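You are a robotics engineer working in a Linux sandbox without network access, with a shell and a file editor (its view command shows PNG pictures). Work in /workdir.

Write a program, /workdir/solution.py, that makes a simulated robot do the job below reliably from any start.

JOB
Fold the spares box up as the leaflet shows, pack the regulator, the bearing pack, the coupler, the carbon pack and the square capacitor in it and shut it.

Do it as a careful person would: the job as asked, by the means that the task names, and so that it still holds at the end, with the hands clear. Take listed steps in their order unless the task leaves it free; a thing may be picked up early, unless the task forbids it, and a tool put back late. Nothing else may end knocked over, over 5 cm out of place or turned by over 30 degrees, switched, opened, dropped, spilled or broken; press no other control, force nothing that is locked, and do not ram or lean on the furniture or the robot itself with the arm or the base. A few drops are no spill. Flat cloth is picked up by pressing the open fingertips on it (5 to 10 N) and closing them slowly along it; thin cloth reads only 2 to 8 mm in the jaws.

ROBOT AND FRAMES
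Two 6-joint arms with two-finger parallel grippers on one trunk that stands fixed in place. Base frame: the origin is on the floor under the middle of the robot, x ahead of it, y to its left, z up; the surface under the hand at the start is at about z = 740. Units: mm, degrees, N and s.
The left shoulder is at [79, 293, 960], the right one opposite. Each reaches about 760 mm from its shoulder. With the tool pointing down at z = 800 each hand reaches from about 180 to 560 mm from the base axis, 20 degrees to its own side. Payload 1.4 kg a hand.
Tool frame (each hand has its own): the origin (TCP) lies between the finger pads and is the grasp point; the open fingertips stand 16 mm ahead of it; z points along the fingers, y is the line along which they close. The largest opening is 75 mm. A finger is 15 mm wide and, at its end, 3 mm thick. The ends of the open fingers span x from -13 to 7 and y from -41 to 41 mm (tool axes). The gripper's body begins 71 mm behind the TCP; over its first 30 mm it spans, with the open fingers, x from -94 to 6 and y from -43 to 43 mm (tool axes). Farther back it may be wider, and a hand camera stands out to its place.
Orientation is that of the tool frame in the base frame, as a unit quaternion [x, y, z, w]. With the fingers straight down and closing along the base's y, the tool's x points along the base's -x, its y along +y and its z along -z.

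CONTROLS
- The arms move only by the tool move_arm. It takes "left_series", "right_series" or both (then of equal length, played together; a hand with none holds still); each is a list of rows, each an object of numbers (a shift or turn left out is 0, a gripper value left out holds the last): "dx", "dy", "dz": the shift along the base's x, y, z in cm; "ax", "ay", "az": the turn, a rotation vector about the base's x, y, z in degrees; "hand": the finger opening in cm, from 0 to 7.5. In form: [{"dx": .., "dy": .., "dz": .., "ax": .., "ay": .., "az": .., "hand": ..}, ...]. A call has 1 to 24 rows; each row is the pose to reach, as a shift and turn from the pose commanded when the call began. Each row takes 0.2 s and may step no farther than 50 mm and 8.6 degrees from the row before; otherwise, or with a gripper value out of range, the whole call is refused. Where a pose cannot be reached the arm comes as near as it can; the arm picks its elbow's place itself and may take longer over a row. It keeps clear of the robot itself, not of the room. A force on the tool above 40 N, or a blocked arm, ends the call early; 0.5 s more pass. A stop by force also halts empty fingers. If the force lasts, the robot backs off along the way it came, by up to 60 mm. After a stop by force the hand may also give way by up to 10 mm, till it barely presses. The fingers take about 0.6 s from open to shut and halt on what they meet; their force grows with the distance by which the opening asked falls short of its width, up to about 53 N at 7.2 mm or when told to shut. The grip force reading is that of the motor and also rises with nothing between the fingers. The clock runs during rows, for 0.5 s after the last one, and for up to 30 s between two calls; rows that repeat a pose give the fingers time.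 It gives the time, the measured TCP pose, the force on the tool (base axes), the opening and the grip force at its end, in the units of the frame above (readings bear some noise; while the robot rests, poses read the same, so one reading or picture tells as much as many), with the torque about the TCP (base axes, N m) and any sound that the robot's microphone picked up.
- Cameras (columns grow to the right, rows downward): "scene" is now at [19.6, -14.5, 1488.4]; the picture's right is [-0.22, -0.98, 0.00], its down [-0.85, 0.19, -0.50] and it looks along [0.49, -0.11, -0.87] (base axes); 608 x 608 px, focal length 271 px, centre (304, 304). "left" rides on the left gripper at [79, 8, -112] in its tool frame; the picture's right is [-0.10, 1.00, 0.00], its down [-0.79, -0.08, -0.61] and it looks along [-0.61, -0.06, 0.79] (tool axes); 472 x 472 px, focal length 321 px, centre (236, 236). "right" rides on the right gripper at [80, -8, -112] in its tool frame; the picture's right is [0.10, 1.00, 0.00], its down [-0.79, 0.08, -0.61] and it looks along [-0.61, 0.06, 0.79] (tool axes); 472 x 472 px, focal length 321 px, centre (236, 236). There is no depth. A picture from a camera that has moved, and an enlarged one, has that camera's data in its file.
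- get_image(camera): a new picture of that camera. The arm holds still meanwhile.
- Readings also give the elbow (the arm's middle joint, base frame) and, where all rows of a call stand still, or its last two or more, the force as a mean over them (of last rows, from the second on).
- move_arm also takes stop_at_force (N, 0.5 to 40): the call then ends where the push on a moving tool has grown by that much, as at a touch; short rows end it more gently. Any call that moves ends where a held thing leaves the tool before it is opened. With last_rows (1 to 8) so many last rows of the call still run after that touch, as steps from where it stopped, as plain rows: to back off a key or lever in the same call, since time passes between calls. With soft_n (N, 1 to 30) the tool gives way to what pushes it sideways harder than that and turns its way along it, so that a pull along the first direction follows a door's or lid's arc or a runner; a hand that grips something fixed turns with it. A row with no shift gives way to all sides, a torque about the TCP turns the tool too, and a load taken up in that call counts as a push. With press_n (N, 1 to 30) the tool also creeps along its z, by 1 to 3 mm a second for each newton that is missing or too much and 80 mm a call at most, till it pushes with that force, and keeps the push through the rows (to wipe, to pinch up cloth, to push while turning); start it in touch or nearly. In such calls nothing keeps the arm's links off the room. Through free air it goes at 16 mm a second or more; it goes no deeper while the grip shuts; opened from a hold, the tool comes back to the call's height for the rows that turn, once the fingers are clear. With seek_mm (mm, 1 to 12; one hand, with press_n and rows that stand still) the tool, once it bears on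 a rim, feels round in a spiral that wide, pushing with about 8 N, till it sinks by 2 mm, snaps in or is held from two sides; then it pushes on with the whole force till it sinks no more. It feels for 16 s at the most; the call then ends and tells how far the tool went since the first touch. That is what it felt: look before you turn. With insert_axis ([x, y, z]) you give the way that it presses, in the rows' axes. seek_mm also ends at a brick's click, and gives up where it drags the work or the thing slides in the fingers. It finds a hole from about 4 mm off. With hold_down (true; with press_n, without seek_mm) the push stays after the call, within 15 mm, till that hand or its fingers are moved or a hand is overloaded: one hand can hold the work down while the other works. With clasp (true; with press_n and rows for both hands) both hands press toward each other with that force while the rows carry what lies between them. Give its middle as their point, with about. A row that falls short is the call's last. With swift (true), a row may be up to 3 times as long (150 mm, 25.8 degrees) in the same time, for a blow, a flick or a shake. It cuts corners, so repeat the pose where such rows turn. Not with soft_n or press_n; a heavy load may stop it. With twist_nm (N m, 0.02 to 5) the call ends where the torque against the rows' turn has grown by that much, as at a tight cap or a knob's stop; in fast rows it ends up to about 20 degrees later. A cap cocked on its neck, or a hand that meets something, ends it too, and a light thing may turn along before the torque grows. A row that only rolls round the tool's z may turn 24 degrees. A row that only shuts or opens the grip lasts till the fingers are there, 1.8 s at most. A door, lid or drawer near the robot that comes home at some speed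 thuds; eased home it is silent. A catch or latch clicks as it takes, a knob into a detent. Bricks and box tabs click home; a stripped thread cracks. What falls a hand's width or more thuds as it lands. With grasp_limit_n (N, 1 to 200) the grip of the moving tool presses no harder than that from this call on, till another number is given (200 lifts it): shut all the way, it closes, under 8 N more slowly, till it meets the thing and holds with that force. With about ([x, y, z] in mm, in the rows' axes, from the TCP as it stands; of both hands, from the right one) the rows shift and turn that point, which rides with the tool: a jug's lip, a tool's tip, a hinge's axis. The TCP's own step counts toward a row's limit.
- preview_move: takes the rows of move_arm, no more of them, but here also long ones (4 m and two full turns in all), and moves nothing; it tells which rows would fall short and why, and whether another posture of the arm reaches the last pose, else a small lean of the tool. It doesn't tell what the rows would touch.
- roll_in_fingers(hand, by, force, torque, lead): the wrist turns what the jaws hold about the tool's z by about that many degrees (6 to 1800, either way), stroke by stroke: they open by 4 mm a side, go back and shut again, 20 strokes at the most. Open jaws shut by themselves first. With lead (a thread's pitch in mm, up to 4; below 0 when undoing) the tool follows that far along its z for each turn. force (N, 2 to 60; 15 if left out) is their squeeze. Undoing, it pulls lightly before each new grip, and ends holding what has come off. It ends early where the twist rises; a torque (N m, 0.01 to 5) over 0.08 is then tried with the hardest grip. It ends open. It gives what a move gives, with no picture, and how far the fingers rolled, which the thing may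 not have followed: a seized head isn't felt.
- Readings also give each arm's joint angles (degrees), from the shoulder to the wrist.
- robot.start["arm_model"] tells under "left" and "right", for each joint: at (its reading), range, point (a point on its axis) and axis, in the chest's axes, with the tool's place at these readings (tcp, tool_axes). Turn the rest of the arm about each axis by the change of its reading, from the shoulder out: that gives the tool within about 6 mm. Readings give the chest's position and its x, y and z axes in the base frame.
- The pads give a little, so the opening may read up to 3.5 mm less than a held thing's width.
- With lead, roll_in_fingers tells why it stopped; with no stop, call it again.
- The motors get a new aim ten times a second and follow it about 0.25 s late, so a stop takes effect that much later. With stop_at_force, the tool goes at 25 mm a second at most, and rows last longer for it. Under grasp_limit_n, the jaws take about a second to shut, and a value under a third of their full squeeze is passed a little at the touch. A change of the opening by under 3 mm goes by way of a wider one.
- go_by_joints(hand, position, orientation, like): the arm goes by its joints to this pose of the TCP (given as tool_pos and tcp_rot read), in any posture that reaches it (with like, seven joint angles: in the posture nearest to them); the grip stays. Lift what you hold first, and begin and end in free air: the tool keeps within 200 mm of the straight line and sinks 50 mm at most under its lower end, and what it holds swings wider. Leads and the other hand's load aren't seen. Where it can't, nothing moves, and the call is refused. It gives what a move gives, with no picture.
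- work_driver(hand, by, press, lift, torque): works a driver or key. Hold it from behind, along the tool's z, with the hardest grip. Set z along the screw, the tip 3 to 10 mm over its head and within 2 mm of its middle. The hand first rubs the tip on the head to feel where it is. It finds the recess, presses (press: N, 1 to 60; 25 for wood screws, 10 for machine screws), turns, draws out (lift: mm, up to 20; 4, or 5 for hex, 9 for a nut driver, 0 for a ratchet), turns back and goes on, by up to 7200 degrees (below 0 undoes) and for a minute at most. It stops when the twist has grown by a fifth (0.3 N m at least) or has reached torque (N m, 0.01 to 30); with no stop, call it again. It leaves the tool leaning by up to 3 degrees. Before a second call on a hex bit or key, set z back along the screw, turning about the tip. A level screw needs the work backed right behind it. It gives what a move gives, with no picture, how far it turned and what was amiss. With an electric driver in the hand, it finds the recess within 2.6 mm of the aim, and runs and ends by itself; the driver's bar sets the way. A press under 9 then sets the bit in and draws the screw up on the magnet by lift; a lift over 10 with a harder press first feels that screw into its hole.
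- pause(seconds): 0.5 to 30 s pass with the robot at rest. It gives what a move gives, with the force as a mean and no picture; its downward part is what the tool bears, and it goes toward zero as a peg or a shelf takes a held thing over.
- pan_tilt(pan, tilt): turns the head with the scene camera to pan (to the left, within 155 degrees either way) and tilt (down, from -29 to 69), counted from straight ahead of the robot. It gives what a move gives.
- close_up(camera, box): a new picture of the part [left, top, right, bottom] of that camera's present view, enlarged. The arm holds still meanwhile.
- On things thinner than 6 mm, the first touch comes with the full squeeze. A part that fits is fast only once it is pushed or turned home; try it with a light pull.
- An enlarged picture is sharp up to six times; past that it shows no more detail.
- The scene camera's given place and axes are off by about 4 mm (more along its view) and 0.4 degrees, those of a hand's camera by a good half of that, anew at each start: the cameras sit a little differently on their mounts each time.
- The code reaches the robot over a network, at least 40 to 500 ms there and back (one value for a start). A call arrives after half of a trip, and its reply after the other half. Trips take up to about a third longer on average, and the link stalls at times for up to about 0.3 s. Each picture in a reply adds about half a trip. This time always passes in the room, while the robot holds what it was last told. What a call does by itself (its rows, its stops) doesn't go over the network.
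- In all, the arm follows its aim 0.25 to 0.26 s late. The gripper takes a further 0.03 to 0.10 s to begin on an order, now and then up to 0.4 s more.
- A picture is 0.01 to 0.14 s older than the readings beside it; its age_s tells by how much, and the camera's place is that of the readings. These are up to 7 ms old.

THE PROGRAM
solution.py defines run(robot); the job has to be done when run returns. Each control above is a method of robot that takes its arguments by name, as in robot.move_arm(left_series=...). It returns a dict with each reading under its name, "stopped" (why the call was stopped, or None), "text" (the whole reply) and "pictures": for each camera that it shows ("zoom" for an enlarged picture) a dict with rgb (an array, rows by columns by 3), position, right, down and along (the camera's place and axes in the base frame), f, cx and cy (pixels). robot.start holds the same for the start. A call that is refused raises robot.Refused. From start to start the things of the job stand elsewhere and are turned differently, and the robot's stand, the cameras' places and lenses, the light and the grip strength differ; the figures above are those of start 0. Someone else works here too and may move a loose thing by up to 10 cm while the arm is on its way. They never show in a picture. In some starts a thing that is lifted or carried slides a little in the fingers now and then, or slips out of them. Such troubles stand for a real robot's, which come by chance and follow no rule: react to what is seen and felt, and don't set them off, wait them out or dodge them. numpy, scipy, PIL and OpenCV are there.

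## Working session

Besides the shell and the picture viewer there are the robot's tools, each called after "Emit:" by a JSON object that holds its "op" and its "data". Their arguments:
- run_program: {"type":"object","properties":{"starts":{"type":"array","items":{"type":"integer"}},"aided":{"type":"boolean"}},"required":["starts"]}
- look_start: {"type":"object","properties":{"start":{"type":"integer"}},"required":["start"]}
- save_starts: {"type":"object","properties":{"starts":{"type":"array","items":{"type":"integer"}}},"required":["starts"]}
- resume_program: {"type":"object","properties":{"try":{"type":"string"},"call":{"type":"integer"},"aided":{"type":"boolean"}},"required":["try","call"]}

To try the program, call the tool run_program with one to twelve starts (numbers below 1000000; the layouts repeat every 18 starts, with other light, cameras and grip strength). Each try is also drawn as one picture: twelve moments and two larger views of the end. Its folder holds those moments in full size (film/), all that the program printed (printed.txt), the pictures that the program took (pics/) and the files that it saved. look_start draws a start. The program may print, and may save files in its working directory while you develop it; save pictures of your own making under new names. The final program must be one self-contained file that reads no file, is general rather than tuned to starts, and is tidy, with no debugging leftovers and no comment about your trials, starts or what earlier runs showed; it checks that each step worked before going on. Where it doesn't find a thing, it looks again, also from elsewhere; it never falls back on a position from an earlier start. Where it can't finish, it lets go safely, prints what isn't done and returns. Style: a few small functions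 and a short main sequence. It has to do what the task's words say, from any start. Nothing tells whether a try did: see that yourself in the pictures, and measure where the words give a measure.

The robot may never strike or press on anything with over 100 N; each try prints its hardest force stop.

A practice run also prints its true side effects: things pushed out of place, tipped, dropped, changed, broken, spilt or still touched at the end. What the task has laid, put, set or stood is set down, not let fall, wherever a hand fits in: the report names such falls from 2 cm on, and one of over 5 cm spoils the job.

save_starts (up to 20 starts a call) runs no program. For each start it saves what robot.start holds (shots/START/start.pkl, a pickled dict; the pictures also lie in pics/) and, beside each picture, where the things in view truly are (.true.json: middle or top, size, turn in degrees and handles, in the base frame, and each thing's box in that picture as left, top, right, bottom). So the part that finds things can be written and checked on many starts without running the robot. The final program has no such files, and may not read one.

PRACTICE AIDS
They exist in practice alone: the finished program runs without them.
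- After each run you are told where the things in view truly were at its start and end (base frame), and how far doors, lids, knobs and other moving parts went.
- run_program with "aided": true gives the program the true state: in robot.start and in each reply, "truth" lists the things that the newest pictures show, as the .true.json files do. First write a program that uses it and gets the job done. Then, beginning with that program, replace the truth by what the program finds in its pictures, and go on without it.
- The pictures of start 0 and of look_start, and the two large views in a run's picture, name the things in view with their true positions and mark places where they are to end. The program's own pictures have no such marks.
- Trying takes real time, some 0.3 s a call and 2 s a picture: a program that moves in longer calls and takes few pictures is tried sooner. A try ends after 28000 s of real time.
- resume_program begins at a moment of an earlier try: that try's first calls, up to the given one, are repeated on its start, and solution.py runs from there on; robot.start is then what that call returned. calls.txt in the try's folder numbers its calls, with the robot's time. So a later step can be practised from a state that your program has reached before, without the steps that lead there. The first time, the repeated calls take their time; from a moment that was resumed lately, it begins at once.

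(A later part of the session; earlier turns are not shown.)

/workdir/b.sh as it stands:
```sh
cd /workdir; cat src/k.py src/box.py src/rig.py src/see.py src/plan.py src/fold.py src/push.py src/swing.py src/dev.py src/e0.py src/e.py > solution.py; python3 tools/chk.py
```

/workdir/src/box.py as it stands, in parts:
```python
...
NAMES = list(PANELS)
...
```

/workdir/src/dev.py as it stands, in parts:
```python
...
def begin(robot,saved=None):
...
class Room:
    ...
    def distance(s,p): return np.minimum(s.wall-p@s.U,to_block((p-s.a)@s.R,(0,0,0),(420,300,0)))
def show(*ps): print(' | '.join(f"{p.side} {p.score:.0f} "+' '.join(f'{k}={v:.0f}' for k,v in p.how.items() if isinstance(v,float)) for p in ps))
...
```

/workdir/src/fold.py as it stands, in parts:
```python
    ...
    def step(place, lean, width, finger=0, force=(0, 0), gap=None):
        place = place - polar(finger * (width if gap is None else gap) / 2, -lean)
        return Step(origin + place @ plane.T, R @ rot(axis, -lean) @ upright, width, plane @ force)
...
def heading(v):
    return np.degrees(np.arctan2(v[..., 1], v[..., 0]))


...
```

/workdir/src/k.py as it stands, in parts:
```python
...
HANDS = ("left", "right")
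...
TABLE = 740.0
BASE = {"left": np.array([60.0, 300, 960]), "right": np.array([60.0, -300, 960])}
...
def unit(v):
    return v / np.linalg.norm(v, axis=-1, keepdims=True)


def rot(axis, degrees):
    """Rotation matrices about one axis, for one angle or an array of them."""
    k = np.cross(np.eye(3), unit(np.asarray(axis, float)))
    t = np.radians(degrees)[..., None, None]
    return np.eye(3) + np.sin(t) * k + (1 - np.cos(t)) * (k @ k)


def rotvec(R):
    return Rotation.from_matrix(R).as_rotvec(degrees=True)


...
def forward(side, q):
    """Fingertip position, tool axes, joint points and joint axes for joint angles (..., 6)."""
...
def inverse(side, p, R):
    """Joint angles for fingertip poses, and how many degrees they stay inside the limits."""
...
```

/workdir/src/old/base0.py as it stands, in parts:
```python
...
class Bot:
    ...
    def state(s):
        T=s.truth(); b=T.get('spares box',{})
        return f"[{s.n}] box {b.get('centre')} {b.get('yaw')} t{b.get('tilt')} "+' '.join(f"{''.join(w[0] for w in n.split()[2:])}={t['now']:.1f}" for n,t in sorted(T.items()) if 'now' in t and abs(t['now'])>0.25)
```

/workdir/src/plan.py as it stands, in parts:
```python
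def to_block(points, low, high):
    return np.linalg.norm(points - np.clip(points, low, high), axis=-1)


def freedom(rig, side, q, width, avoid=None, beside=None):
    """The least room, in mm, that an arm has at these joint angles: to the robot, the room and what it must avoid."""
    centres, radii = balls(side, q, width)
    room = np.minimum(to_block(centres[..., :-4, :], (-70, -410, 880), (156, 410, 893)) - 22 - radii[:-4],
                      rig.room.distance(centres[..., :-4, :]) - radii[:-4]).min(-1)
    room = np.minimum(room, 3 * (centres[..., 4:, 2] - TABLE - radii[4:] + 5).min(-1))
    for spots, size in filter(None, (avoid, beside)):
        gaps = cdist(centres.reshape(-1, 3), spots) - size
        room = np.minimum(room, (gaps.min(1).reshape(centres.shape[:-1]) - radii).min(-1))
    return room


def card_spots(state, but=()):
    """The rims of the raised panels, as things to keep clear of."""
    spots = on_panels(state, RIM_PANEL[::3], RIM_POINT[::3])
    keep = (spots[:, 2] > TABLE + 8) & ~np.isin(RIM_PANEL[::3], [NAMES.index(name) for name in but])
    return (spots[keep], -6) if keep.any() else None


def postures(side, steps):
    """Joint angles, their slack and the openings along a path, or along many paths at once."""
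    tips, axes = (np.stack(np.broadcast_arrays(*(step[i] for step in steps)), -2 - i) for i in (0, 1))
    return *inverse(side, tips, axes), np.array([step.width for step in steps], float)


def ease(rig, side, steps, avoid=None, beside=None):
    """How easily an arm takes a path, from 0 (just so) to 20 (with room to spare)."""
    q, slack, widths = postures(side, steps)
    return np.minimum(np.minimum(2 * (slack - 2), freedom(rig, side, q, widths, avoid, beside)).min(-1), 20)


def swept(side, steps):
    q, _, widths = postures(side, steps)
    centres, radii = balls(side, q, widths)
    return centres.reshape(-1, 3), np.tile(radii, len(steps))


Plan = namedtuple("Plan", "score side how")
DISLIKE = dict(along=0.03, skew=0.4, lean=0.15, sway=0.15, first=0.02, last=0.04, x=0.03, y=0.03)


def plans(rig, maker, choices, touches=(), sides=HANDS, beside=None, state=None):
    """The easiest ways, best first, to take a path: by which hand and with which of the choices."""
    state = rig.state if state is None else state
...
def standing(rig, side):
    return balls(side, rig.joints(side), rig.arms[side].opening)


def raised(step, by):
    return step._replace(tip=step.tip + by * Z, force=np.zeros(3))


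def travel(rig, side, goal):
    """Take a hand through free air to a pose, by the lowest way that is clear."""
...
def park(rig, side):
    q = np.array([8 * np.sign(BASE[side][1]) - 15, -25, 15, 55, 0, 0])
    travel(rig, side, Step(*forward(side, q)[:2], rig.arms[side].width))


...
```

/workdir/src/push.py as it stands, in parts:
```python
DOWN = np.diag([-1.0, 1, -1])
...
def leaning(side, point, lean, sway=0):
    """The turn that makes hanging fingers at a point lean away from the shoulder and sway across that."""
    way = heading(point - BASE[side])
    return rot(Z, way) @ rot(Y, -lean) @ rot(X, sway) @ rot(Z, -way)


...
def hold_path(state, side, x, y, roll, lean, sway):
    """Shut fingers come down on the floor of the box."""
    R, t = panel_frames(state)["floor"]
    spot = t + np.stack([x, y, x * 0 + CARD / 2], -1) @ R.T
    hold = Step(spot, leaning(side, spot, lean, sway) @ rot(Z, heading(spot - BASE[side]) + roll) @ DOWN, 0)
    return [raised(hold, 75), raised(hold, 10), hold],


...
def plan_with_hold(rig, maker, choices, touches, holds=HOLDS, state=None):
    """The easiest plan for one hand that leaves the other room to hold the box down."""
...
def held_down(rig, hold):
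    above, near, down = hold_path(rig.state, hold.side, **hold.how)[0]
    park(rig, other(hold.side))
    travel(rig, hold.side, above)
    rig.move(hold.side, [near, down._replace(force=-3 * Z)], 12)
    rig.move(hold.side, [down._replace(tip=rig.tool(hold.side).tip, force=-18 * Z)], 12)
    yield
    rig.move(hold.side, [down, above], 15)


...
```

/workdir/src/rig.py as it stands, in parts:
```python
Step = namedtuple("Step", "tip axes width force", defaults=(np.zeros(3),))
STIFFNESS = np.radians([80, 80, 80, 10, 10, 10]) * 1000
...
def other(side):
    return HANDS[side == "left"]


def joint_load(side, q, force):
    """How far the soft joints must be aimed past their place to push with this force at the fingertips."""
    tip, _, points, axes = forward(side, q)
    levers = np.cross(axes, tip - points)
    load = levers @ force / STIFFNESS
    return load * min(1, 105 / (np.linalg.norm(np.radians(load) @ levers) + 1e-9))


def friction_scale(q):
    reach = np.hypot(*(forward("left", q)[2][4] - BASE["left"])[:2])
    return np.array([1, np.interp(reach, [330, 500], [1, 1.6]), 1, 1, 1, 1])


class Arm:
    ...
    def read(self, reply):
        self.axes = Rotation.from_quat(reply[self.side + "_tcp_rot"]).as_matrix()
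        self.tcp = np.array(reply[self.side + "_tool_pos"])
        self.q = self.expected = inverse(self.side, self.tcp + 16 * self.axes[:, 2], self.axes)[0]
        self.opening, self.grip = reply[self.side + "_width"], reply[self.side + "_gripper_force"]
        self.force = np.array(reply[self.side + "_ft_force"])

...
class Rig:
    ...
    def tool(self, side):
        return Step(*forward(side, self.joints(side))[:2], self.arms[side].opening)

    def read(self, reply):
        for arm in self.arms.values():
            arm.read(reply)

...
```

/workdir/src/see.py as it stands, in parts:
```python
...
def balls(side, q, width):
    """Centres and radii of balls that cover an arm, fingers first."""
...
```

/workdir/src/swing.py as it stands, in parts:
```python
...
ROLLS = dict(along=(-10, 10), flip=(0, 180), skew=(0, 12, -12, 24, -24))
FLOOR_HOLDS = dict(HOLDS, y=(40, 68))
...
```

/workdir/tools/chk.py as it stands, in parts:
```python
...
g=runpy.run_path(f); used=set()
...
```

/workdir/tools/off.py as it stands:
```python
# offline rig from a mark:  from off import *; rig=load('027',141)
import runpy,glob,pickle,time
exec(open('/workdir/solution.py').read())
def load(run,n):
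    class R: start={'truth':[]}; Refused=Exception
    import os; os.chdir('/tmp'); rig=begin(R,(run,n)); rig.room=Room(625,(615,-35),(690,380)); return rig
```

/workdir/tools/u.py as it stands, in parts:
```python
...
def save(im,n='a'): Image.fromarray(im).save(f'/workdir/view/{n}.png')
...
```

Emit:
{"op": "resume_program", "data": {"try": "044_start12", "call": 205, "aided": true}}

```text
start 12: the program ran to its end; ended at 643 s after 6 calls; force stops 0; side effects: none; picture: runs/045_start12/film.png
truly, at the start (base frame, mm): spares box middle [421.0, -156.0, 741.0], turned 153.0 degrees; regulator middle [669.0, -109.0, 756.0], turned -48.0 degrees; spares box inside top [420.0, -157.0, 743.0], turned 153.0 degrees; bearing pack middle [592.0, 174.0, 749.0], turned 11.0 degrees; coupler middle [712.0, -67.0, 750.0], turned 134.0 degrees; carbon pack middle [556.0, 54.0, 750.0], turned 9.0 degrees; square capacitor middle [629.0, 18.0, 757.0], turned -178.0 degrees; spares box back wall middle [373.0, -250.0, 741.0], turned to -0.0 degrees (shut 90.0, open 0.0); spares box left back ear middle [476.0, -302.0, 741.0], turned to 0.0 degrees (shut 90.0, open 0.0); spares box lid middle [327.0, -339.0, 741.0], turned to 0.0 degrees (shut 90.0, open 0.0); spares box right back ear middle [270.0, -197.0, 741.0], turned to 0.0 degrees (shut 90.0, open 0.0); spares box left side middle [524.0, -209.0, 741.0], turned to 0.0 degrees (shut 90.0, open 0.0); spares box right side middle [318.0, -103.0, 741.0], turned to 0.0 degrees (shut 90.0, open 0.0); spares box left lid wing middle [419.0, -390.0, 741.0], turned to 0.0 degrees (shut 90.0, open 0.0); spares box right lid wing middle [232.0, -294.0, 741.0], turned to 0.0 degrees (shut 90.0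, open 0.0); spares box front wall middle [469.0, -62.0, 741.0], turned to -0.0 degrees (shut 90.0, open 0.0)
truly, at the end (base frame, mm): spares box middle [391.0, -127.0, 741.0], turned 149.0 degrees; regulator middle [669.0, -109.0, 756.0], turned -48.0 degrees; spares box inside top [390.0, -128.0, 743.0], turned 149.0 degrees; bearing pack middle [592.0, 174.0, 749.0], turned 11.0 degrees; coupler middle [712.0, -67.0, 750.0], turned 134.0 degrees; carbon pack middle [570.0, 69.0, 750.0], turned -7.0 degrees; square capacitor middle [629.0, 18.0, 757.0], turned -178.0 degrees; spares box back wall middle [336.0, -217.0, 742.0], turned to 0.1 degrees (shut 90.0, open 0.0); spares box right back ear middle [283.0, -164.0, 771.0], turned to 69.4 degrees (shut 90.0, open 0.0); spares box left back ear middle [408.0, -240.0, 771.0], turned to 68.6 degrees (shut 90.0, open 0.0); spares box right side middle [308.0, -77.0, 765.0], turned to 76.4 degrees (shut 90.0, open 0.0); spares box lid middle [284.0, -303.0, 742.0], turned to -0.1 degrees (shut 90.0, open 0.0); spares box left side middle [474.0, -177.0, 765.0], turned to 76.2 degrees (shut 90.0, open 0.0); spares box right lid wing middle [192.0, -252.0, 742.0], turned to 0.2 degrees (shut 90.0, open 0.0); spares box left lid wing middle [373.0, -361.0, 742.0], turned to 0.5 degrees (shut 90.0, open 0.0); spares box right front ear middle [376.0, -17.0, 771.0], turned to 73.4 degrees (shut 90.0, open 0.0)
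truly, parts that move: spares box back wall turns from 90 (shut) to 0 (open) degrees: -0 at the start, -1.4 to 4.1 on the way, 0.1 at the end; spares box left back ear turns from 90 (shut) to 0 (open) degrees: 0 at the start, 0 to 69 on the way, 68.6 at the end; spares box lid turns from 90 (shut) to 0 (open) degrees: 0 at the start, -0.3 to 0.2 on the way, -0.1 at the end; spares box right back ear turns from 90 (shut) to 0 (open) degrees: 0 at the start, 0 to 69.7 on the way, 69.4 at the end; spares box left side turns from 90 (shut) to 0 (open) degrees: 0 at the start, 0 to 76.2 on the way, 76.2 at the end; spares box right side turns from 90 (shut) to 0 (open) degrees: 0 at the start, 0 to 83.6 on the way, 76.4 at the end; spares box left lid wing turns from 90 (shut) to 0 (open) degrees: 0 at the start, 0 to 0.5 on the way, 0.5 at the end; spares box right lid wing turns from 90 (shut) to 0 (open) degrees: 0 at the start, 0 to 0.2 on the way, 0.2 at the end
[206]   box [391, -127, 149] fw=10 iw=1 lbe=69 lfe=74 ls=76 rbe=69 rfe=73 rs=76 wt=69
left 10 along=-10 flip=0 skew=-24 | right 13 x=0 y=68 roll=0 lean=30 sway=0
the right arm was stopped: : row 3 (row 3: the arm would meet the robot's body; short by 17.0 mm and 3.0 degrees)
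right joints
```

```bash
cd /workdir && cat > /tmp/t.py <<'E'
exec(open('/workdir/tools/off.py').read()); rig=load('044',205)
for l in open('/workdir/runs/045_start12/log.jsonl'):
    d=json.loads(l)
    if d['n']>=209:
        a=d['arms']['right']; print(d['n'],np.array(a['goal']),np.array(a['told']),d['right_joint angles'])
        for q in (a['goal'],a['told']):
            c,r=balls('right',np.array(q),0); g=to_block(c,(-70,-410,880),(156,410,893))-r; print(np.round(g[8:]).astype(int))
print(d['text'][:900])
E
python3 /tmp/t.py
```

```text
209 [ 21.4  20.2  55.1 -14.6   1.4   1.9] [ 21.3  22.1  56.3 -14.1   1.1   1.4] [21.4, 19.0, 0.0, 145.4, -12.1, 91.5, 1.9]
[138 153 182 197 139  77 103 120 172 106 121 126 151 182 212 250 203 141  79  12]
[130 145 173 189 130  72  96 111 163  98 113 119 146 177 208 247 201 139  78  12]
210 [ 21.3  18.7  57.2 -15.1   1.3   1.8] [20.9 21.2 60.6 -6.9  0.4  0.8] [21.2, 18.7, 0.0, 147.0, -14.3, 91.1, 1.8]
[130 145 174 189 131  70  95 112 165 101 115 123 150 182 214 252 205 142  80  12]
[ 95 109 138 154  96  43  61  82 136  83  97 109 140 175 208 248 202 140  79  12]
211 [ 21.3  18.7  57.2 -15.1   1.3   1.8] [20.9 21.2 60.6 -6.9  0.4  0.8] [21.3, 17.6, 0.0, 146.9, -13.0, 91.2, 1.8]
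[130 145 174 189 131  70  95 112 165 101 115 123 150 182 214 252 205 142  80  12]
[ 95 109 138 154  96  43  61  82 136  83  97 109 140 175 208 248 202 140  79  12]
clock: 642.7
left_tool_pos: [332.5, 261.3, 1102.1]
left_tcp_rot: [0.054, 0.922, -0.04, 0.381]
left_ft_force: [1.2, 1.3, -3.2]
left_moment: [0.0, 0.0, -0.13]
left_width: 74.9
left_gripper_force: 0.2
left_joint angles: [6.8, -25.5, 0.0, 104.7, 55.7, 88.2, 0.9]
left_elbow: [-33.0, 311.1, 1198.0]
right_tool_pos: [339.4, -193.5, 759.4]
right_tcp_rot: [-0.161, 0.956, 0.039, 0.243]
right_ft_force: [2.2, 1.1, -6.6]
right_moment: [0.04, -0.13, 0.01]
right_width: 0.0
right_gripper_force: 40.2
right_joint angles: [21.3, 17.6, 0.0, 146.9, -13.0, 91.2, 1.8]
right_elbow: [153.1, -263.9, 1211.9]
chest position: [-0.1, 0.1, 960.1]
chest axes: [[1.0, 0.0, 0.0], [0.0, 1.0, 0.0], [0.0, 0.0, 1.0]]
head pan, tilt: [-18.0, 63.5]
```

```bash
cd /workdir && cp src/e.py src/e_roll.py && cat > src/e.py <<'E'
def run(robot):
    rig=begin(robot); rig.room=Room(625,(615,-35),(690,380)); rig.state[:3]=421,-156,153
    rng=np.random.default_rng(1); out=[]
    def pose(h,p): return leaning(h,p,rng.uniform(-25,55),rng.uniform(-45,45))@rot(Z,heading(p-BASE[h])+rng.uniform(-110,110))@DOWN
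    def probe(h,kind):
        while True:
            if kind=='body':
                p=np.array([rng.uniform(330,450),rng.uniform(-420,420),rng.uniform(735,900)]); d=unit(np.array([-1,rng.uniform(-.5,.5),0]))
            else:
                c=rig.tool(other(h)).tip; a=rng.uniform(0,6.3); d=np.array([np.cos(a),np.sin(a),0]); p=c-d*300; p[2]=c[2]+rng.uniform(-30,60)
            R=pose(h,p); P=p+np.arange(0,300,2)[:,None]*d
            q,sl=inverse(h,P,np.broadcast_to(R,(len(P),3,3))); w=rng.choice([0,75]); c,r=balls(h,q,np.full(len(q),w))
            if kind=='body': g=(to_block(c,(-70,-410,880),(156,410,893))-r)[:,:-4].min(1)
            else: c2,r2=standing(rig,other(h)); g=(np.linalg.norm(c[:,:,None]-c2,axis=-1)-r[:,None]-r2).min((1,2))
            if g[0]<85 or g.min()>0: continue
            i0,i1=np.argmax(g<85),min(len(P)-1,np.argmax(g<0)+12)
            if sl[i0:i1].min()>4: break
        idx=np.linspace(i0,i1,24).astype(int); s,S=rig.arms[h].aim
        rows=[dict(zip(("dx","dy","dz","ax","ay","az","hand"),map(float,(*(P[i]-16*R[:,2]-s)/10,*rotvec(R@S.T),w/10)))) for i in idx]
        t=robot.preview_move(**{h+'_series':rows})['text']; out.append((kind,h,w,q[idx],rig.arms[other(h)].told,rig.arms[other(h)].q,rig.arms[other(h)].opening,t))
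    for h in HANDS: park(rig,h)
    for k in range(130): probe(HANDS[k%2],'body')
    for k in range(8):
        h=HANDS[k%2]; park(rig,other(h))
        while True:
            p=np.array([rng.uniform(360,440),rng.uniform(-120,0),790]); R=pose(h,p); st=Step(p,R,rng.choice([0,75]))
            if ease(rig,h,[st])>19: break
        try: travel(rig,h,st)
        except Trouble as e: print(e)
        for j in range(16): probe(other(h),'arm')
    pickle.dump(out,open('probe.pkl','wb')); print(out[0][-1][:600])
E
sh b.sh
```

```text
(no output)
```

Emit:
{"op": "run_program", "data": {"starts": [12], "aided": true}}

```text
start 12: the program ran to its end; ended at 173 s after 280 calls; force stops 0; side effects: none; picture: runs/046_start12/film.png
truly, at the start (base frame, mm): spares box middle [421.0, -156.0, 741.0], turned 153.0 degrees; regulator middle [669.0, -109.0, 756.0], turned -48.0 degrees; spares box inside top [420.0, -157.0, 743.0], turned 153.0 degrees; bearing pack middle [592.0, 174.0, 749.0], turned 11.0 degrees; coupler middle [712.0, -67.0, 750.0], turned 134.0 degrees; carbon pack middle [556.0, 54.0, 750.0], turned 9.0 degrees; square capacitor middle [629.0, 18.0, 757.0], turned -178.0 degrees; spares box back wall middle [373.0, -250.0, 741.0], turned to -0.0 degrees (shut 90.0, open 0.0); spares box left back ear middle [476.0, -302.0, 741.0], turned to 0.0 degrees (shut 90.0, open 0.0); spares box lid middle [327.0, -339.0, 741.0], turned to 0.0 degrees (shut 90.0, open 0.0); spares box right back ear middle [270.0, -197.0, 741.0], turned to 0.0 degrees (shut 90.0, open 0.0); spares box left side middle [524.0, -209.0, 741.0], turned to 0.0 degrees (shut 90.0, open 0.0); spares box right side middle [318.0, -103.0, 741.0], turned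 to 0.0 degrees (shut 90.0, open 0.0); spares box left lid wing middle [419.0, -390.0, 741.0], turned to 0.0 degrees (shut 90.0, open 0.0); spares box right lid wing middle [232.0, -294.0, 741.0], turned to 0.0 degrees (shut 90.0, open 0.0); spares box front wall middle [469.0, -62.0, 741.0], turned to -0.0 degrees (shut 90.0, open 0.0)
truly, at the end (base frame, mm): spares box middle [421.0, -156.0, 741.0], turned 153.0 degrees; regulator middle [669.0, -109.0, 756.0], turned -48.0 degrees; spares box inside top [420.0, -157.0, 743.0], turned 153.0 degrees; bearing pack middle [592.0, 174.0, 749.0], turned 11.0 degrees; coupler middle [712.0, -67.0, 750.0], turned 134.0 degrees; carbon pack middle [556.0, 54.0, 750.0], turned 9.0 degrees; square capacitor middle [629.0, 18.0, 757.0], turned -178.0 degrees; spares box right front ear middle [367.0, -8.0, 741.0], turned to -0.0 degrees (shut 90.0, open 0.0); spares box front wall middle [469.0, -62.0, 741.0], turned to -0.0 degrees (shut 90.0, open 0.0); spares box wall top middle [482.0, -37.0, 741.0], turned to -0.0 degrees (shut 90.0, open 0.0); spares box inner wall middle [494.0, -13.0, 741.0], turned to 0.0 degrees (shut 90.0, open 0.0); spares box right side middle [318.0, -103.0, 741.0], turned to 0.0 degrees (shut 90.0, open 0.0); spares box left front ear middle [573.0, -113.0, 741.0], turned to -0.0 degrees (shut 90.0, open 0.0); spares box left side middle [524.0, -209.0, 741.0], turned to 0.0 degrees (shut 90.0, open 0.0); spares box right back ear middle [270.0, -197.0, 741.0], turned to 0.0 degrees (shut 90.0, open 0.0); spares box back wall middle [373.0, -250.0, 741.0], turned to -0.0 degrees (shut 90.0, open 0.0)
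truly, parts that move: spares box back wall turns from 90 (shut) to 0 (open) degrees: -0 at the start, -0 to -0 on the way, -0 at the end; spares box left back ear turns from 90 (shut) to 0 (open) degrees: 0 at the start, 0 to 0 on the way, 0 at the end; spares box lid turns from 90 (shut) to 0 (open) degrees: 0 at the start, 0 to 0 on the way, 0 at the end; spares box right back ear turns from 90 (shut) to 0 (open) degrees: 0 at the start, 0 to 0 on the way, 0 at the end; spares box left side turns from 90 (shut) to 0 (open) degrees: 0 at the start, 0 to 0 on the way, 0 at the end; spares box right side turns from 90 (shut) to 0 (open) degrees: 0 at the start, 0 to 0 on the way, 0 at the end; spares box left lid wing turns from 90 (shut) to 0 (open) degrees: 0 at the start, 0 to 0 on the way, 0 at the end; spares box right lid wing turns from 90 (shut) to 0 (open) degrees: 0 at the start, 0 to 0 on the way, 0 at the end
every row is in reach
```

```bash
cd /workdir && cat > /tmp/t.py <<'E'
exec(open('/workdir/tools/off.py').read())
D=pickle.load(open('/workdir/runs/046_start12/probe.pkl','rb'))
n=0
for d in D:
    if 'every row' not in d[-1]:
        n+=1
        if n<3: print(d[-1][:400])
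import collections
for kind in ('body','arm'):
    by=collections.defaultdict(list)
    for k,h,w,q,told,q2,w2,t in D:
        if k!=kind: continue
        m=re.search(r'row (\d+)[^;\n]*?would meet ([^;]*)',t)
        i=int(m[1])-1 if m else 23
        c,r=balls(h,q[i],w)
        if kind=='body': g=(to_block(c,(-70,-410,880),(156,410,893))-r)[:-4]; j=g.argmin()
        else: c2,r2=balls(other(h),told,w2); g=np.linalg.norm(c[:,None]-c2,axis=-1)-r[:,None]-r2; j=tuple(sorted(map(int,np.unravel_index(g.argmin(),g.shape))))
        by[j].append(('' if m else '<')+'%d'%g.min())
    for j in sorted(by): print(kind,j,' '.join(by[j]))
E
python3 /tmp/t.py
```

```text
right hand would fall short: row 15, 16, 17, 18, 19, 20, 21, 22, 23, 24 (row 15: the arm would meet the robot's body; short by 6.0 mm and 0.0 degrees; no clear posture reaches the last pose from here; it does with the tool turned by [-16.0, 24.0, 8.0] degrees about the base axes)
left hand would fall short: row 16, 17, 18, 19, 20, 21, 22, 23, 24 (row 16: the arm would meet the robot's body; short by 5.0 mm and 0.0 degrees; no clear posture reaches the last pose from here; it does with the tool turned by [-14.0, 4.0, -3.0] degrees about the base axes)
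body 0 <-7 <-3 <0 <-7
body 1 <-4 <-7 -2 <-7
body 2 9 -14 <-13 0 18
body 3 1 <-10 -9 0 <-7 15 22
body 4 13 14 <-14 <-13 <-5
body 5 22 -4 0 13 -8 <-14 14
body 6 -11 <-14 -5 <-7 <-20
body 7 9 -5 <-1 <-20 9
body 8 43 27 18 25 21 14 15 24 0 44
body 9 4 14 0 3 25 15 17 -4 5 -1 13 23 0 -10 23 0 0
body 10 14 14 0 11 26 15
body 11 -6 21 4 15 18
body 13 <-18 -14 17 <-22 32 <-24 18 7 <-18 <-22 <-23 2 -14 27 50 <-23 -1 29 9 3 <-5 <-23 17 <-5 15 -5 <-23 1 <-23 -2 31 11 <-6 27 7 -10 1 5 <-6 <-24 42 <-21 <-24 4 <-20
body 15 11 18 35
body 17 40
body 18 27
arm (0, 0) <-10
arm (0, 13) 87 89
arm (1, 2) <-17
arm (1, 5) 88
arm (1, 6) <-17
arm (1, 7) 75
arm (2, 2) <-12
arm (2, 4) <-29 <-16
arm (2, 5) <-17
arm (2, 6) <-22
arm (2, 13) -28
arm (3, 4) <-25
arm (3, 7) 76
arm (3, 8) -14
arm (3, 10) <-16
arm (3, 11) 2
arm (4, 5) <-25
arm (4, 6) <-22
arm (4, 7) <-21
arm (4, 9) -20
arm (4, 10) 84 1
arm (4, 13) <-26
arm (4, 16) -10
arm (5, 6) 86
arm (5, 7) 86
arm (5, 10) <-17 <-16
arm (6, 6) -13 <-27 <-31
arm (6, 7) <-27 77
arm (6, 8) <-14
arm (6, 9) <-22
arm (6, 10) <-13
arm (6, 13) <-21 88
arm (6, 16) 77
arm (7, 7) 78
arm (7, 10) -15 88 <-19 <-10 2 -18 -6 <-28 -18
arm (7, 11) 79
arm (7, 13) 88 <-15
arm (7, 14) -8
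arm (7, 15) 77
arm (7, 16) 78
arm (7, 17) 84
arm (8, 11) 82
arm (8, 13) <-21
arm (8, 16) -9
arm (9, 10) -9
arm (9, 11) -15 -17 <-23
arm (9, 13) <-23
arm (10, 10) 85 <-27 <-18
arm (10, 11) 85
arm (10, 13) <-19 <-15 <-10 <-20 <-25 <-22 <-9
arm (10, 16) -1 80 -8
arm (10, 17) 81
arm (11, 11) <-23 -19
arm (11, 13) 82 -17 <-21 <-16
arm (11, 16) -4 1 84 -1 31
arm (11, 24) 84
arm (13, 13) 91
arm (13, 15) 82
arm (13, 16) -20 -13 <-16 <-18 -5 -6 -14 -14 -12 -3 -20 -7
arm (14, 16) -8
arm (16, 16) 78 -7 81 -1 -3
arm (16, 17) -1 78 -6 -10
arm (16, 18) <-24 78 80 -11 81
arm (16, 19) 0
arm (16, 20) 80
arm (16, 27) 84
arm (17, 21) 81
arm (17, 22) 80
arm (18, 23) 88
```

```bash
cd /workdir && cat > /tmp/t.py <<'E'
exec(open('/workdir/tools/off.py').read())
import sys; sys.path.insert(0,'/workdir/tools'); from u import save
D=pickle.load(open('/workdir/runs/046_start12/probe.pkl','rb'))
free=[];hit=[]
for k,h,w,q,told,q2,w2,t in D:
    if k!='body': continue
    m=re.search(r'\(row (\d+)',t)
    i=int(m[1])-1 if m else 24
    if i==0: continue
    for j in range(max(0,i-8),i): free.append(balls(h,q[j],w))
    if m: hit.append(balls(h,q[i],w))
F=np.concatenate([np.c_[c,r][:-4] for c,r in free]); 
# free-space picture: side view per |y| band
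im=np.full((3*330,2*560,3),255,np.uint8)
for b,(y0,y1) in enumerate([(0,60),(60,120),(120,190),(190,270),(270,340),(340,420)]):
    sub=np.full((330,560,3),255,np.uint8); P=lambda x,z:(int((x-20)*1.6),int((1000-z)*1.2))
    for x,y,z,r in F:
        if y0<=abs(y)<y1: cv2.ellipse(sub,P(x,z),(int(r*1.6),int(r*1.2)),0,0,360,(200,230,200),-1)
    for c,r in hit:
        g=(to_block(c,(-70,-410,880),(156,410,893))-r)[:-4]; j=g.argmin()
        if y0<=abs(c[j,1])<y1: cv2.ellipse(sub,P(c[j,0],c[j,2]),(int(r[j]*1.6),int(r[j]*1.2)),0,0,360,(255,0,0) if j==13 else (0,0,255),1)
    cv2.rectangle(sub,P(-70,880),P(156,893),(0,0,0),1); cv2.putText(sub,f'{y0}-{y1}',(5,20),0,.6,(0,0,0))
    im[b//2*330:b//2*330+330,b%2*560:b%2*560+560]=sub
save(im)
E
python3 /tmp/t.py
```

```text
(no output)
```

View /workdir/view/a.png

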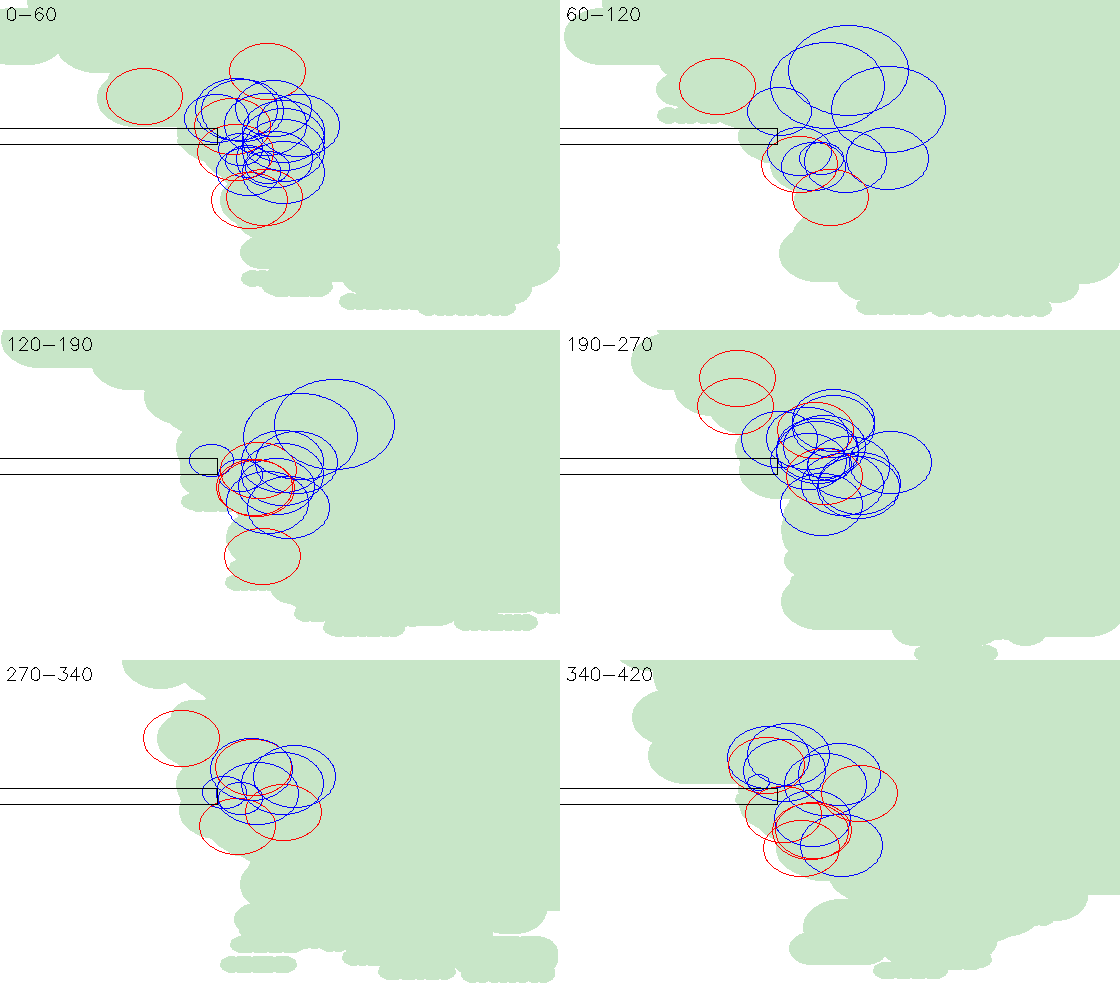

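```bash
cd /workdir && cat > /tmp/t.py <<'E'
exec(open('/workdir/tools/off.py').read())
from scipy.optimize import least_squares
D=pickle.load(open('/workdir/runs/046_start12/probe.pkl','rb'))
H=[];FR=[]
for k,h,w,q,told,q2,w2,t in D:
    if k!='body': continue
    m=re.search(r'\(row (\d+)',t)
    i=int(m[1])-1 if m else 24
    if m and i>0: H.append(forward(h,(q[i]+q[i-1])/2)+(w,))
    if i>0: FR.append(forward(h,q[i-1]))
tip,R,pts=[np.array([x[i] for x in H]) for i in range(3)]; W=np.array([x[4] for x in H])
def gap(p,tip=tip,R=R):
    B=p.reshape(-1,3); c=tip[:,None]+np.einsum('nij,kj->nki',R,np.c_[B[:,0],0*B[:,0],B[:,1]])
    return to_block(c,(-70,-410,880),(156,410,893))-B[:,2]
rng=np.random.default_rng(0)
for n in (2,3,4):
    best=min((least_squares(lambda p:gap(p).min(1),np.c_[rng.uniform(-60,30,n),np.sort(rng.uniform(-200,0,n)),np.full(n,60)].ravel(),loss='soft_l1',f_scale=3) for _ in range(25)),key=lambda s:s.cost)
    print(n,best.x.reshape(-1,3).round().tolist(),np.percentile(best.fun,[0,5,25,50,75,95,100]),np.bincount(gap(best.x).argmin(1)))
for i in np.argsort(-best.fun)[:8]: print(best.fun[i].round(),tip[i],pts[i,4],R[i][:,2],R[i][:,0],W[i])
t,S=forward('right',np.array([20.9,21.2,60.6,-6.9,0.4,0.8]))[:2]; print(gap(best.x,t[None],S[None]))
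E
python3 /tmp/t.py
```

```text
2 [[30.0, -152.0, 57.0], [-42.0, -89.0, 75.0]] [-39.  -24.3  -9.1  -0.7   9.3  25.3  37.2] [29 64]
3 [[-44.0, -93.0, 75.0], [38.0, -148.0, 52.0], [162.0, 2.0, 8.0]] [-36.8 -22.4  -7.5   0.4   6.8  21.3  41.5] [57 27  9]
4 [[-1.0, -212.0, 55.0], [-52.0, -114.0, 67.0], [57.0, -134.0, 39.0], [-22.0, -69.0, 58.0]] [-22.8 -14.7  -6.1  -0.6   9.4  23.4  36.3] [ 5 27 25 36]
36.0 [ 263.6 -218.2  886.3] [ 217.1 -337.8 1023.1] [ 0.5  0.5 -0.7] [-0.9  0.5 -0.2] 75
35.0 [191.8  44.3 769.5] [294.4  77.  923.1] [-0.5  0.  -0.9] [-0.3 -0.9  0.1] 0
26.0 [ 253.3 -117.4  737.6] [306.  -41.5 900.8] [-0.1 -0.5 -0.9] [-0.9  0.4 -0.2] 0
25.0 [187.6 -35.9 791. ] [294.   66.2 906.8] [-0.4 -0.5 -0.8] [-0.7 -0.4  0.6] 0
24.0 [196.3 126.7 815.9] [291.8 250.3 919.7] [-0.5 -0.5 -0.7] [-0.1 -0.8  0.6] 0
23.0 [199.4 177.1 773.2] [262.9 245.7 935.8] [-0.3 -0.1 -0.9] [-0.2 -0.9  0.2] 75
23.0 [ 203.5 -179.9  778.7] [ 258.5 -282.5  925.8] [-0.2  0.3 -0.9] [-0.2  0.9  0.4] 75
21.0 [ 185.4 -426.3  779.3] [ 297.9 -387.5  924.3] [-0.5 -0.4 -0.8] [-0.6  0.8 -0.1] 75
[[20.9 82.4 25.7 99.4]]
```

```bash
cd /workdir && cat > /tmp/t.py <<'E'
exec(open('/workdir/tools/off.py').read())
from scipy.optimize import least_squares
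D=pickle.load(open('/workdir/runs/046_start12/probe.pkl','rb'))
C=[]
for k,h,w,q,told,q2,w2,t in D:
    if k!='body': continue
    m=re.search(r'\(row (\d+)',t)
    i=int(m[1])-1 if m else 24
    if m and i>0: c,r=balls(h,(q[i]+q[i-1])/2,w); C.append(c)
C.append(balls('right',np.array([21,20.2,59.2,-10,0.4,0.8]),0)[0])
C=np.array(C); use=[4,5,6,7,8,9,10,11,12,15,16,17,18]
g=(to_block(C,(-70,-410,880),(156,410,893))-r)
G=g[:,use]; j=np.array(use)[G.argmin(1)]; c=C[np.arange(len(C)),j]
print(' '.join(f"{c[i,1]:.0f}/{c[i,2]-886:.0f}:{G[i].min():.0f}(c{g[i,13]:.0f})" for i in np.argsort(np.abs(c[:,1]))))
E
python3 /tmp/t.py
```

```text
1/-29:12(c134) -2/4:19(c28) 4/-19:17(c40) 5/-13:19(c39) -10/9:27(c40) 13/11:6(c128) 14/71:79(c-9) 23/21:6(c85) 28/23:18(c66) -28/-29:24(c73) 33/-7:38(c44) 34/-2:18(c163) 35/-26:46(c34) -45/22:-2(c1) -47/23:-4(c73) -47/-28:34(c4) 52/15:-11(c119) -53/-11:17(c37) -60/22:37(c86) 61/-18:45(c49) -67/21:-6(c119) -69/6:21(c3) 69/1:32(c52) -72/-12:-3(c65) 73/12:4(c-12) 80/-20:21(c120) -89/-47:89(c32) 106/43:13(c59) 107/14:13(c3) 109/-24:11(c142) 116/12:11(c52) 118/56:30(c70) -119/10:30(c28) -124/38:78(c5) 127/33:7(c57) 133/12:24(c19) 135/-21:21(c7) -140/35:42(c85) -141/-17:18(c35) -144/25:21(c158) -146/7:16(c11) 149/44:67(c52) 153/-7:17(c168) 162/-30:15(c20) -164/4:26(c36) 171/5:17(c68) -173/-36:52(c-0) 186/-34:28(c84) 194/15:2(c134) 196/3:46(c93) -200/92:90(c52) 208/33:20(c68) 220/-52:28(c40) 221/28:37(c33) 228/39:24(c28) -235/23:-8(c82) 235/12:2(c7) -235/-17:29(c47) 241/-31:14(c137) -247/23:82(c0) 255/-22:27(c7) 259/4:-3(c84) 262/-14:17(c92) 262/24:1(c54) 267/-0:21(c21) -268/25:10(c83) -268/17:8(c47) 270/39:9(c-5) 275/11:17(c56) -277/-14:35(c17) 279/32:23(c61) -292/34:10(c41) -297/58:59(c43) 297/3:3(c6) 312/-35:94(c9) -315/-31:34(c17) -317/23:4(c39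) -320/-5:61(c10) 323/-37:35(c-13) -336/17:27(c28) -346/32:-1(c33) -348/10:7(c74) 354/18:17(c11) 355/36:5(c36) -370/64:33(c96) -371/-18:3(c76) -373/19:17(c34) 385/22:-9(c23) -413/-41:30(c75) -422/3:3(c7) -434/17:25(c80) -439/-32:32(c21) 441/9:15(c107) -453/-68:60(c30)
```

```bash
cd /workdir
python3 - <<'E'
s=open('/workdir/src/rig.py').read()
a=s.index("    levers = np.cross(axes, tip - points)\n    load"); b=s.index("def friction_scale")
s=s[:a]+'''    levers = np.cross(axes, tip[..., None, :] - points)
    load = (levers * force[..., None, :]).sum(-1) / STIFFNESS
    lead = np.linalg.norm((np.radians(load)[..., None] * levers).sum(-2), axis=-1, keepdims=True)
    return load * np.minimum(1, 105 / (lead + 1e-9))


'''+s[b:]
open('/workdir/src/rig.py','w').write(s)
s=open('/workdir/src/plan.py').read()
a=s.index("def freedom"); b=s.index("def card_spots")
s=s[:a]+'''def off_plate(centres, radii):
    return (to_block(centres[..., 4:-4, :], (-70, -410, 880), (156, 410, 893)) - radii[4:-4]).min(-1) - 34


def freedom(rig, side, q, width, avoid=None, beside=None):
    """The least room, in mm, that an arm has at these joint angles: to the robot, the room and what it must avoid."""
    centres, radii = balls(side, q, width)
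    room = np.minimum(off_plate(centres, radii), (rig.room.distance(centres[..., :-4, :]) - radii[:-4]).min(-1))
    room = np.minimum(room, 3 * (centres[..., 4:, 2] - TABLE - radii[4:] + 5).min(-1))
    for spots, size in filter(None, (avoid, beside)):
        gaps = cdist(centres.reshape(-1, 3), spots) - size
        room = np.minimum(room, (gaps.min(1).reshape(centres.shape[:-1]) - radii).min(-1))
    return room


'''+s[b:]
a=s.index("def postures"); b=s.index("Plan = ")
s=s[:a]+'''def postures(side, steps):
    """Joint angles, their slack, the openings and the forces along a path, or along many paths at once."""
    tips, axes = (np.stack(np.broadcast_arrays(*(step[i] for step in steps)), -2 - i) for i in (0, 1))
    return *inverse(side, tips, axes), *(np.array([step[i] for step in steps], float) for i in (2, 3))


def ease(rig, side, steps, avoid=None, beside=None):
    """How easily an arm takes a path, from 0 (just so) to 20 (with room to spare)."""
    q, slack, widths, forces = postures(side, steps)
    score = np.array(np.minimum(2 * (slack.min(-1) - 2), 20))
    hopeful = score >= min(-10, score.max())
    q = q[hopeful]
    pressing = off_plate(*balls(side, q + joint_load(side, q, forces), widths))
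    score[hopeful] = np.minimum(score[hopeful], np.minimum(freedom(rig, side, q, widths, avoid, beside), pressing).min(-1))
    return np.where(hopeful, score, score - 100)


def swept(side, steps):
    q, _, widths, _ = postures(side, steps)
    centres, radii = balls(side, q, widths)
    return centres.reshape(-1, 3), np.tile(radii, len(steps))


'''+s[b:]
open('/workdir/src/plan.py','w').write(s)
E
cp src/e_roll.py src/e.py; sh b.sh; cat > /tmp/t.py <<'E'
exec(open('/workdir/tools/off.py').read()); rig=load('044',205)
t=time.time()
show(*plan_with_hold(rig,roll_path,ROLLS,NAMES,FLOOR_HOLDS)); print(time.time()-t)
for p in plans(rig,roll_path,ROLLS,NAMES): show(p)
E
python3 /tmp/t.py
```

```text
left 10 along=-10 flip=0 skew=-24 | right 13 x=0 y=68 roll=-80 lean=30 sway=0
0.052155494689941406
left 10 along=-10 flip=0 skew=-24
left 10 along=10 flip=0 skew=-24
left 0 along=-10 flip=0 skew=-12
right -108 along=-10 flip=180 skew=-24
left -118 along=10 flip=0 skew=-12
left -144 along=-10 flip=0 skew=0
right -210 along=10 flip=180 skew=-24
right -224 along=-10 flip=180 skew=-12
right -228 along=10 flip=180 skew=-12
right -238 along=-10 flip=180 skew=0
```

```bash
cd /workdir && python3 - <<'E'
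s=open('/workdir/src/push.py').read()
s=s.replace("+ roll) @ DOWN, 0)","+ roll) @ DOWN, 0, -18 * Z)").replace("down._replace(tip=rig.tool(hold.side).tip, force=-18 * Z)","down._replace(tip=rig.tool(hold.side).tip)").replace("[down, above], 15)","[raised(down, 0), above], 15)")
open('/workdir/src/push.py','w').write(s)
E
sh b.sh; python3 /tmp/t.py | head -1
```

```text
left 10 along=-10 flip=0 skew=-24 | right 13 x=0 y=68 roll=-80 lean=30 sway=0
```

Emit:
{"op": "resume_program", "data": {"try": "044_start12", "call": 205, "aided": true}}

```text
start 12: the program ran to its end; ended at 693 s after 45 calls; force stops 0; side effects: none; picture: runs/047_start12/film.png
truly, at the start (base frame, mm): spares box middle [421.0, -156.0, 741.0], turned 153.0 degrees; regulator middle [669.0, -109.0, 756.0], turned -48.0 degrees; spares box inside top [420.0, -157.0, 743.0], turned 153.0 degrees; bearing pack middle [592.0, 174.0, 749.0], turned 11.0 degrees; coupler middle [712.0, -67.0, 750.0], turned 134.0 degrees; carbon pack middle [556.0, 54.0, 750.0], turned 9.0 degrees; square capacitor middle [629.0, 18.0, 757.0], turned -178.0 degrees; spares box back wall middle [373.0, -250.0, 741.0], turned to -0.0 degrees (shut 90.0, open 0.0); spares box left back ear middle [476.0, -302.0, 741.0], turned to 0.0 degrees (shut 90.0, open 0.0); spares box lid middle [327.0, -339.0, 741.0], turned to 0.0 degrees (shut 90.0, open 0.0); spares box right back ear middle [270.0, -197.0, 741.0], turned to 0.0 degrees (shut 90.0, open 0.0); spares box left side middle [524.0, -209.0, 741.0], turned to 0.0 degrees (shut 90.0, open 0.0); spares box right side middle [318.0, -103.0, 741.0], turned to 0.0 degrees (shut 90.0, open 0.0); spares box left lid wing middle [419.0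, -390.0, 741.0], turned to 0.0 degrees (shut 90.0, open 0.0); spares box right lid wing middle [232.0, -294.0, 741.0], turned to 0.0 degrees (shut 90.0, open 0.0); spares box front wall middle [469.0, -62.0, 741.0], turned to -0.0 degrees (shut 90.0, open 0.0)
truly, at the end (base frame, mm): spares box middle [397.0, -124.0, 741.0], turned 149.0 degrees; regulator middle [669.0, -109.0, 756.0], turned -48.0 degrees; spares box inside top [396.0, -126.0, 743.0], turned 149.0 degrees; coupler middle [712.0, -67.0, 750.0], turned 134.0 degrees; carbon pack middle [570.0, 69.0, 750.0], turned -7.0 degrees; square capacitor middle [629.0, 18.0, 757.0], turned -178.0 degrees; spares box inner wall middle [456.0, -27.0, 800.0], turned to 0.4 degrees (shut 90.0, open 0.0); spares box right back ear middle [289.0, -162.0, 770.0], turned to 69.4 degrees (shut 90.0, open 0.0); spares box back wall middle [342.0, -215.0, 742.0], turned to 1.1 degrees (shut 90.0, open 0.0); spares box wall top middle [458.0, -22.0, 774.0], turned to 63.7 degrees (shut 90.0, open 0.0); spares box right front ear middle [382.0, -14.0, 771.0], turned to 73.4 degrees (shut 90.0, open 0.0); spares box left back ear middle [413.0, -237.0, 770.0], turned to 68.5 degrees (shut 90.0, open 0.0); spares box front wall middle [449.0, -38.0, 756.0], turned to 37.1 degrees (shut 90.0, open 0.0); spares box left front ear middle [501.0, -86.0, 771.0], turned to 73.5 degrees (shut 90.0, open 0.0); spares box right side middle [314.0, -74.0, 765.0], turned to 77.3 degrees (shut 90.0, open 0.0); spares box left side middle [479.0, -174.0, 765.0], turned to 77.7 degrees (shut 90.0, open 0.0)
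truly, parts that move: spares box back wall turns from 90 (shut) to 0 (open) degrees: -0 at the start, -0.2 to 16.1 on the way, 1.1 at the end; spares box left back ear turns from 90 (shut) to 0 (open) degrees: 0 at the start, 0 to 68.6 on the way, 68.5 at the end; spares box lid turns from 90 (shut) to 0 (open) degrees: 0 at the start, -0.1 to 0.1 on the way, -0.1 at the end; spares box right back ear turns from 90 (shut) to 0 (open) degrees: 0 at the start, 0 to 69.4 on the way, 69.4 at the end; spares box left side turns from 90 (shut) to 0 (open) degrees: 0 at the start, 0 to 77.7 on the way, 77.7 at the end; spares box right side turns from 90 (shut) to 0 (open) degrees: 0 at the start, 0 to 77.9 on the way, 77.3 at the end; spares box left lid wing turns from 90 (shut) to 0 (open) degrees: 0 at the start, 0 to 0 on the way, 0 at the end; spares box right lid wing turns from 90 (shut) to 0 (open) degrees: 0 at the start, 0 to 0.2 on the way, 0.2 at the end
[206]   box [391, -127, 149] fw=10 iw=1 lbe=69 lfe=74 ls=76 rbe=69 rfe=73 rs=76 wt=69
left 10 along=-10 flip=0 skew=-24 | right 13 x=0 y=68 roll=-80 lean=30 sway=0
[213] g0 ff[0 0 0] w75 F[ 2  1 -4] at[  11 -127   39] dp[1 0 0] box [395, -124, 149] 
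[215] g0 ff[0 0 1] w75 F[11  5  5] at[  10 -104   34] dp[ 0  0 -2] box [395, -124, 149] fw=12
[218] g0 ff[0 2 2] w75 F[8 4 6] at[ 10 -92  39] dp[ 0 -2 -2] box [395, -124, 149] fw=25
[219] g0 ff[0 2 2] w75 F[11  4  5] at[ 10 -82  54] dp[0 1 2] box [395, -124, 149] tilt4 bw=4 fw=34
[221] g0 ff[0 2 2] w75 F[9 5 6] at[ 10 -80  60] dp[ 0 -1  0] box [394, -124, 149] tilt5 bw=5 fw=36
[223] g0 ff[1 3 3] w75 F[11  5  5] at[ 10 -71  66] dp[ 0 -1 -1] box [394, -125, 149] tilt9 bw=9 fw=34
[224] g0 ff[0 3 3] w75 F[12  6  5] at[  9 -63  70] dp[-1 -2  0] box [394, -126, 149] tilt12 bw=12 fw=30
[227] g20 ff[0 1 1] w49 F[ 0  1 -2] at[ 10 -67  62] dp[0 3 3] box [393, -127, 149] tilt15 bw=16 fw=22 iw=2 wt=71
[228] g16 ff[1 1 2] w48 F[1 2 6] at[  9 -64  52] dp[-1  1 -1] box [393, -126, 149] tilt13 bw=13 fw=42
[230] g15 ff[1 1 2] w48 F[1 2 2] at[ 10 -66  48] dp[ 0 -2  1] box [393, -127, 149] tilt14 fw=47 wt=77
[233] g15 ff[ 0  4 -1] w48 F[ 1  3 -5] at[ 10 -66  38] dp[ 0 -3  0] box [394, -126, 149] tilt11 bw=11 fw=53 lfe=77 rfe=77 rs=75
[235] g37 ff[1 3 1] w47 F[11  2  0] at[  8 -63  29] dp[-2  1 -1] box [394, -126, 148] tilt7 bw=7 fw=66 lfe=82 rfe=82 wt=72
[238] g55 ff[ 1  2 -1] w47 F[7 0 0] at[  9 -65  24] dp[-1  3  2] box [394, -126, 148] tilt6 bw=6 fw=69 iw=4 lfe=84 rfe=85
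[241] g54 ff[1 0 0] w47 F[ 8 -1  0] at[  9 -69  19] dp[-1  2  1] box [394, -126, 148] tilt5 bw=5 iw=7 lfe=85 rfe=86 rs=76 wt=73
[243] g54 ff[1 0 0] w47 F[-12   5  -2] at[  9 -73  18] dp[-1  2  0] box [394, -126, 149] tilt5 fw=65 iw=8 lfe=84 rfe=84 rs=77 wt=77
[244] home g51.9 w47 F[-12   3  -2] at[  9 -75  18] dp[-1  4  1] box [394, -126, 148] tilt6 iw=9
[245]      box [394, -126, 148] tilt6 
LEFT TOOL
[250]   box [397, -124, 149] bw=1 fw=37 iw=0 lfe=74 rfe=73 wt=64
```

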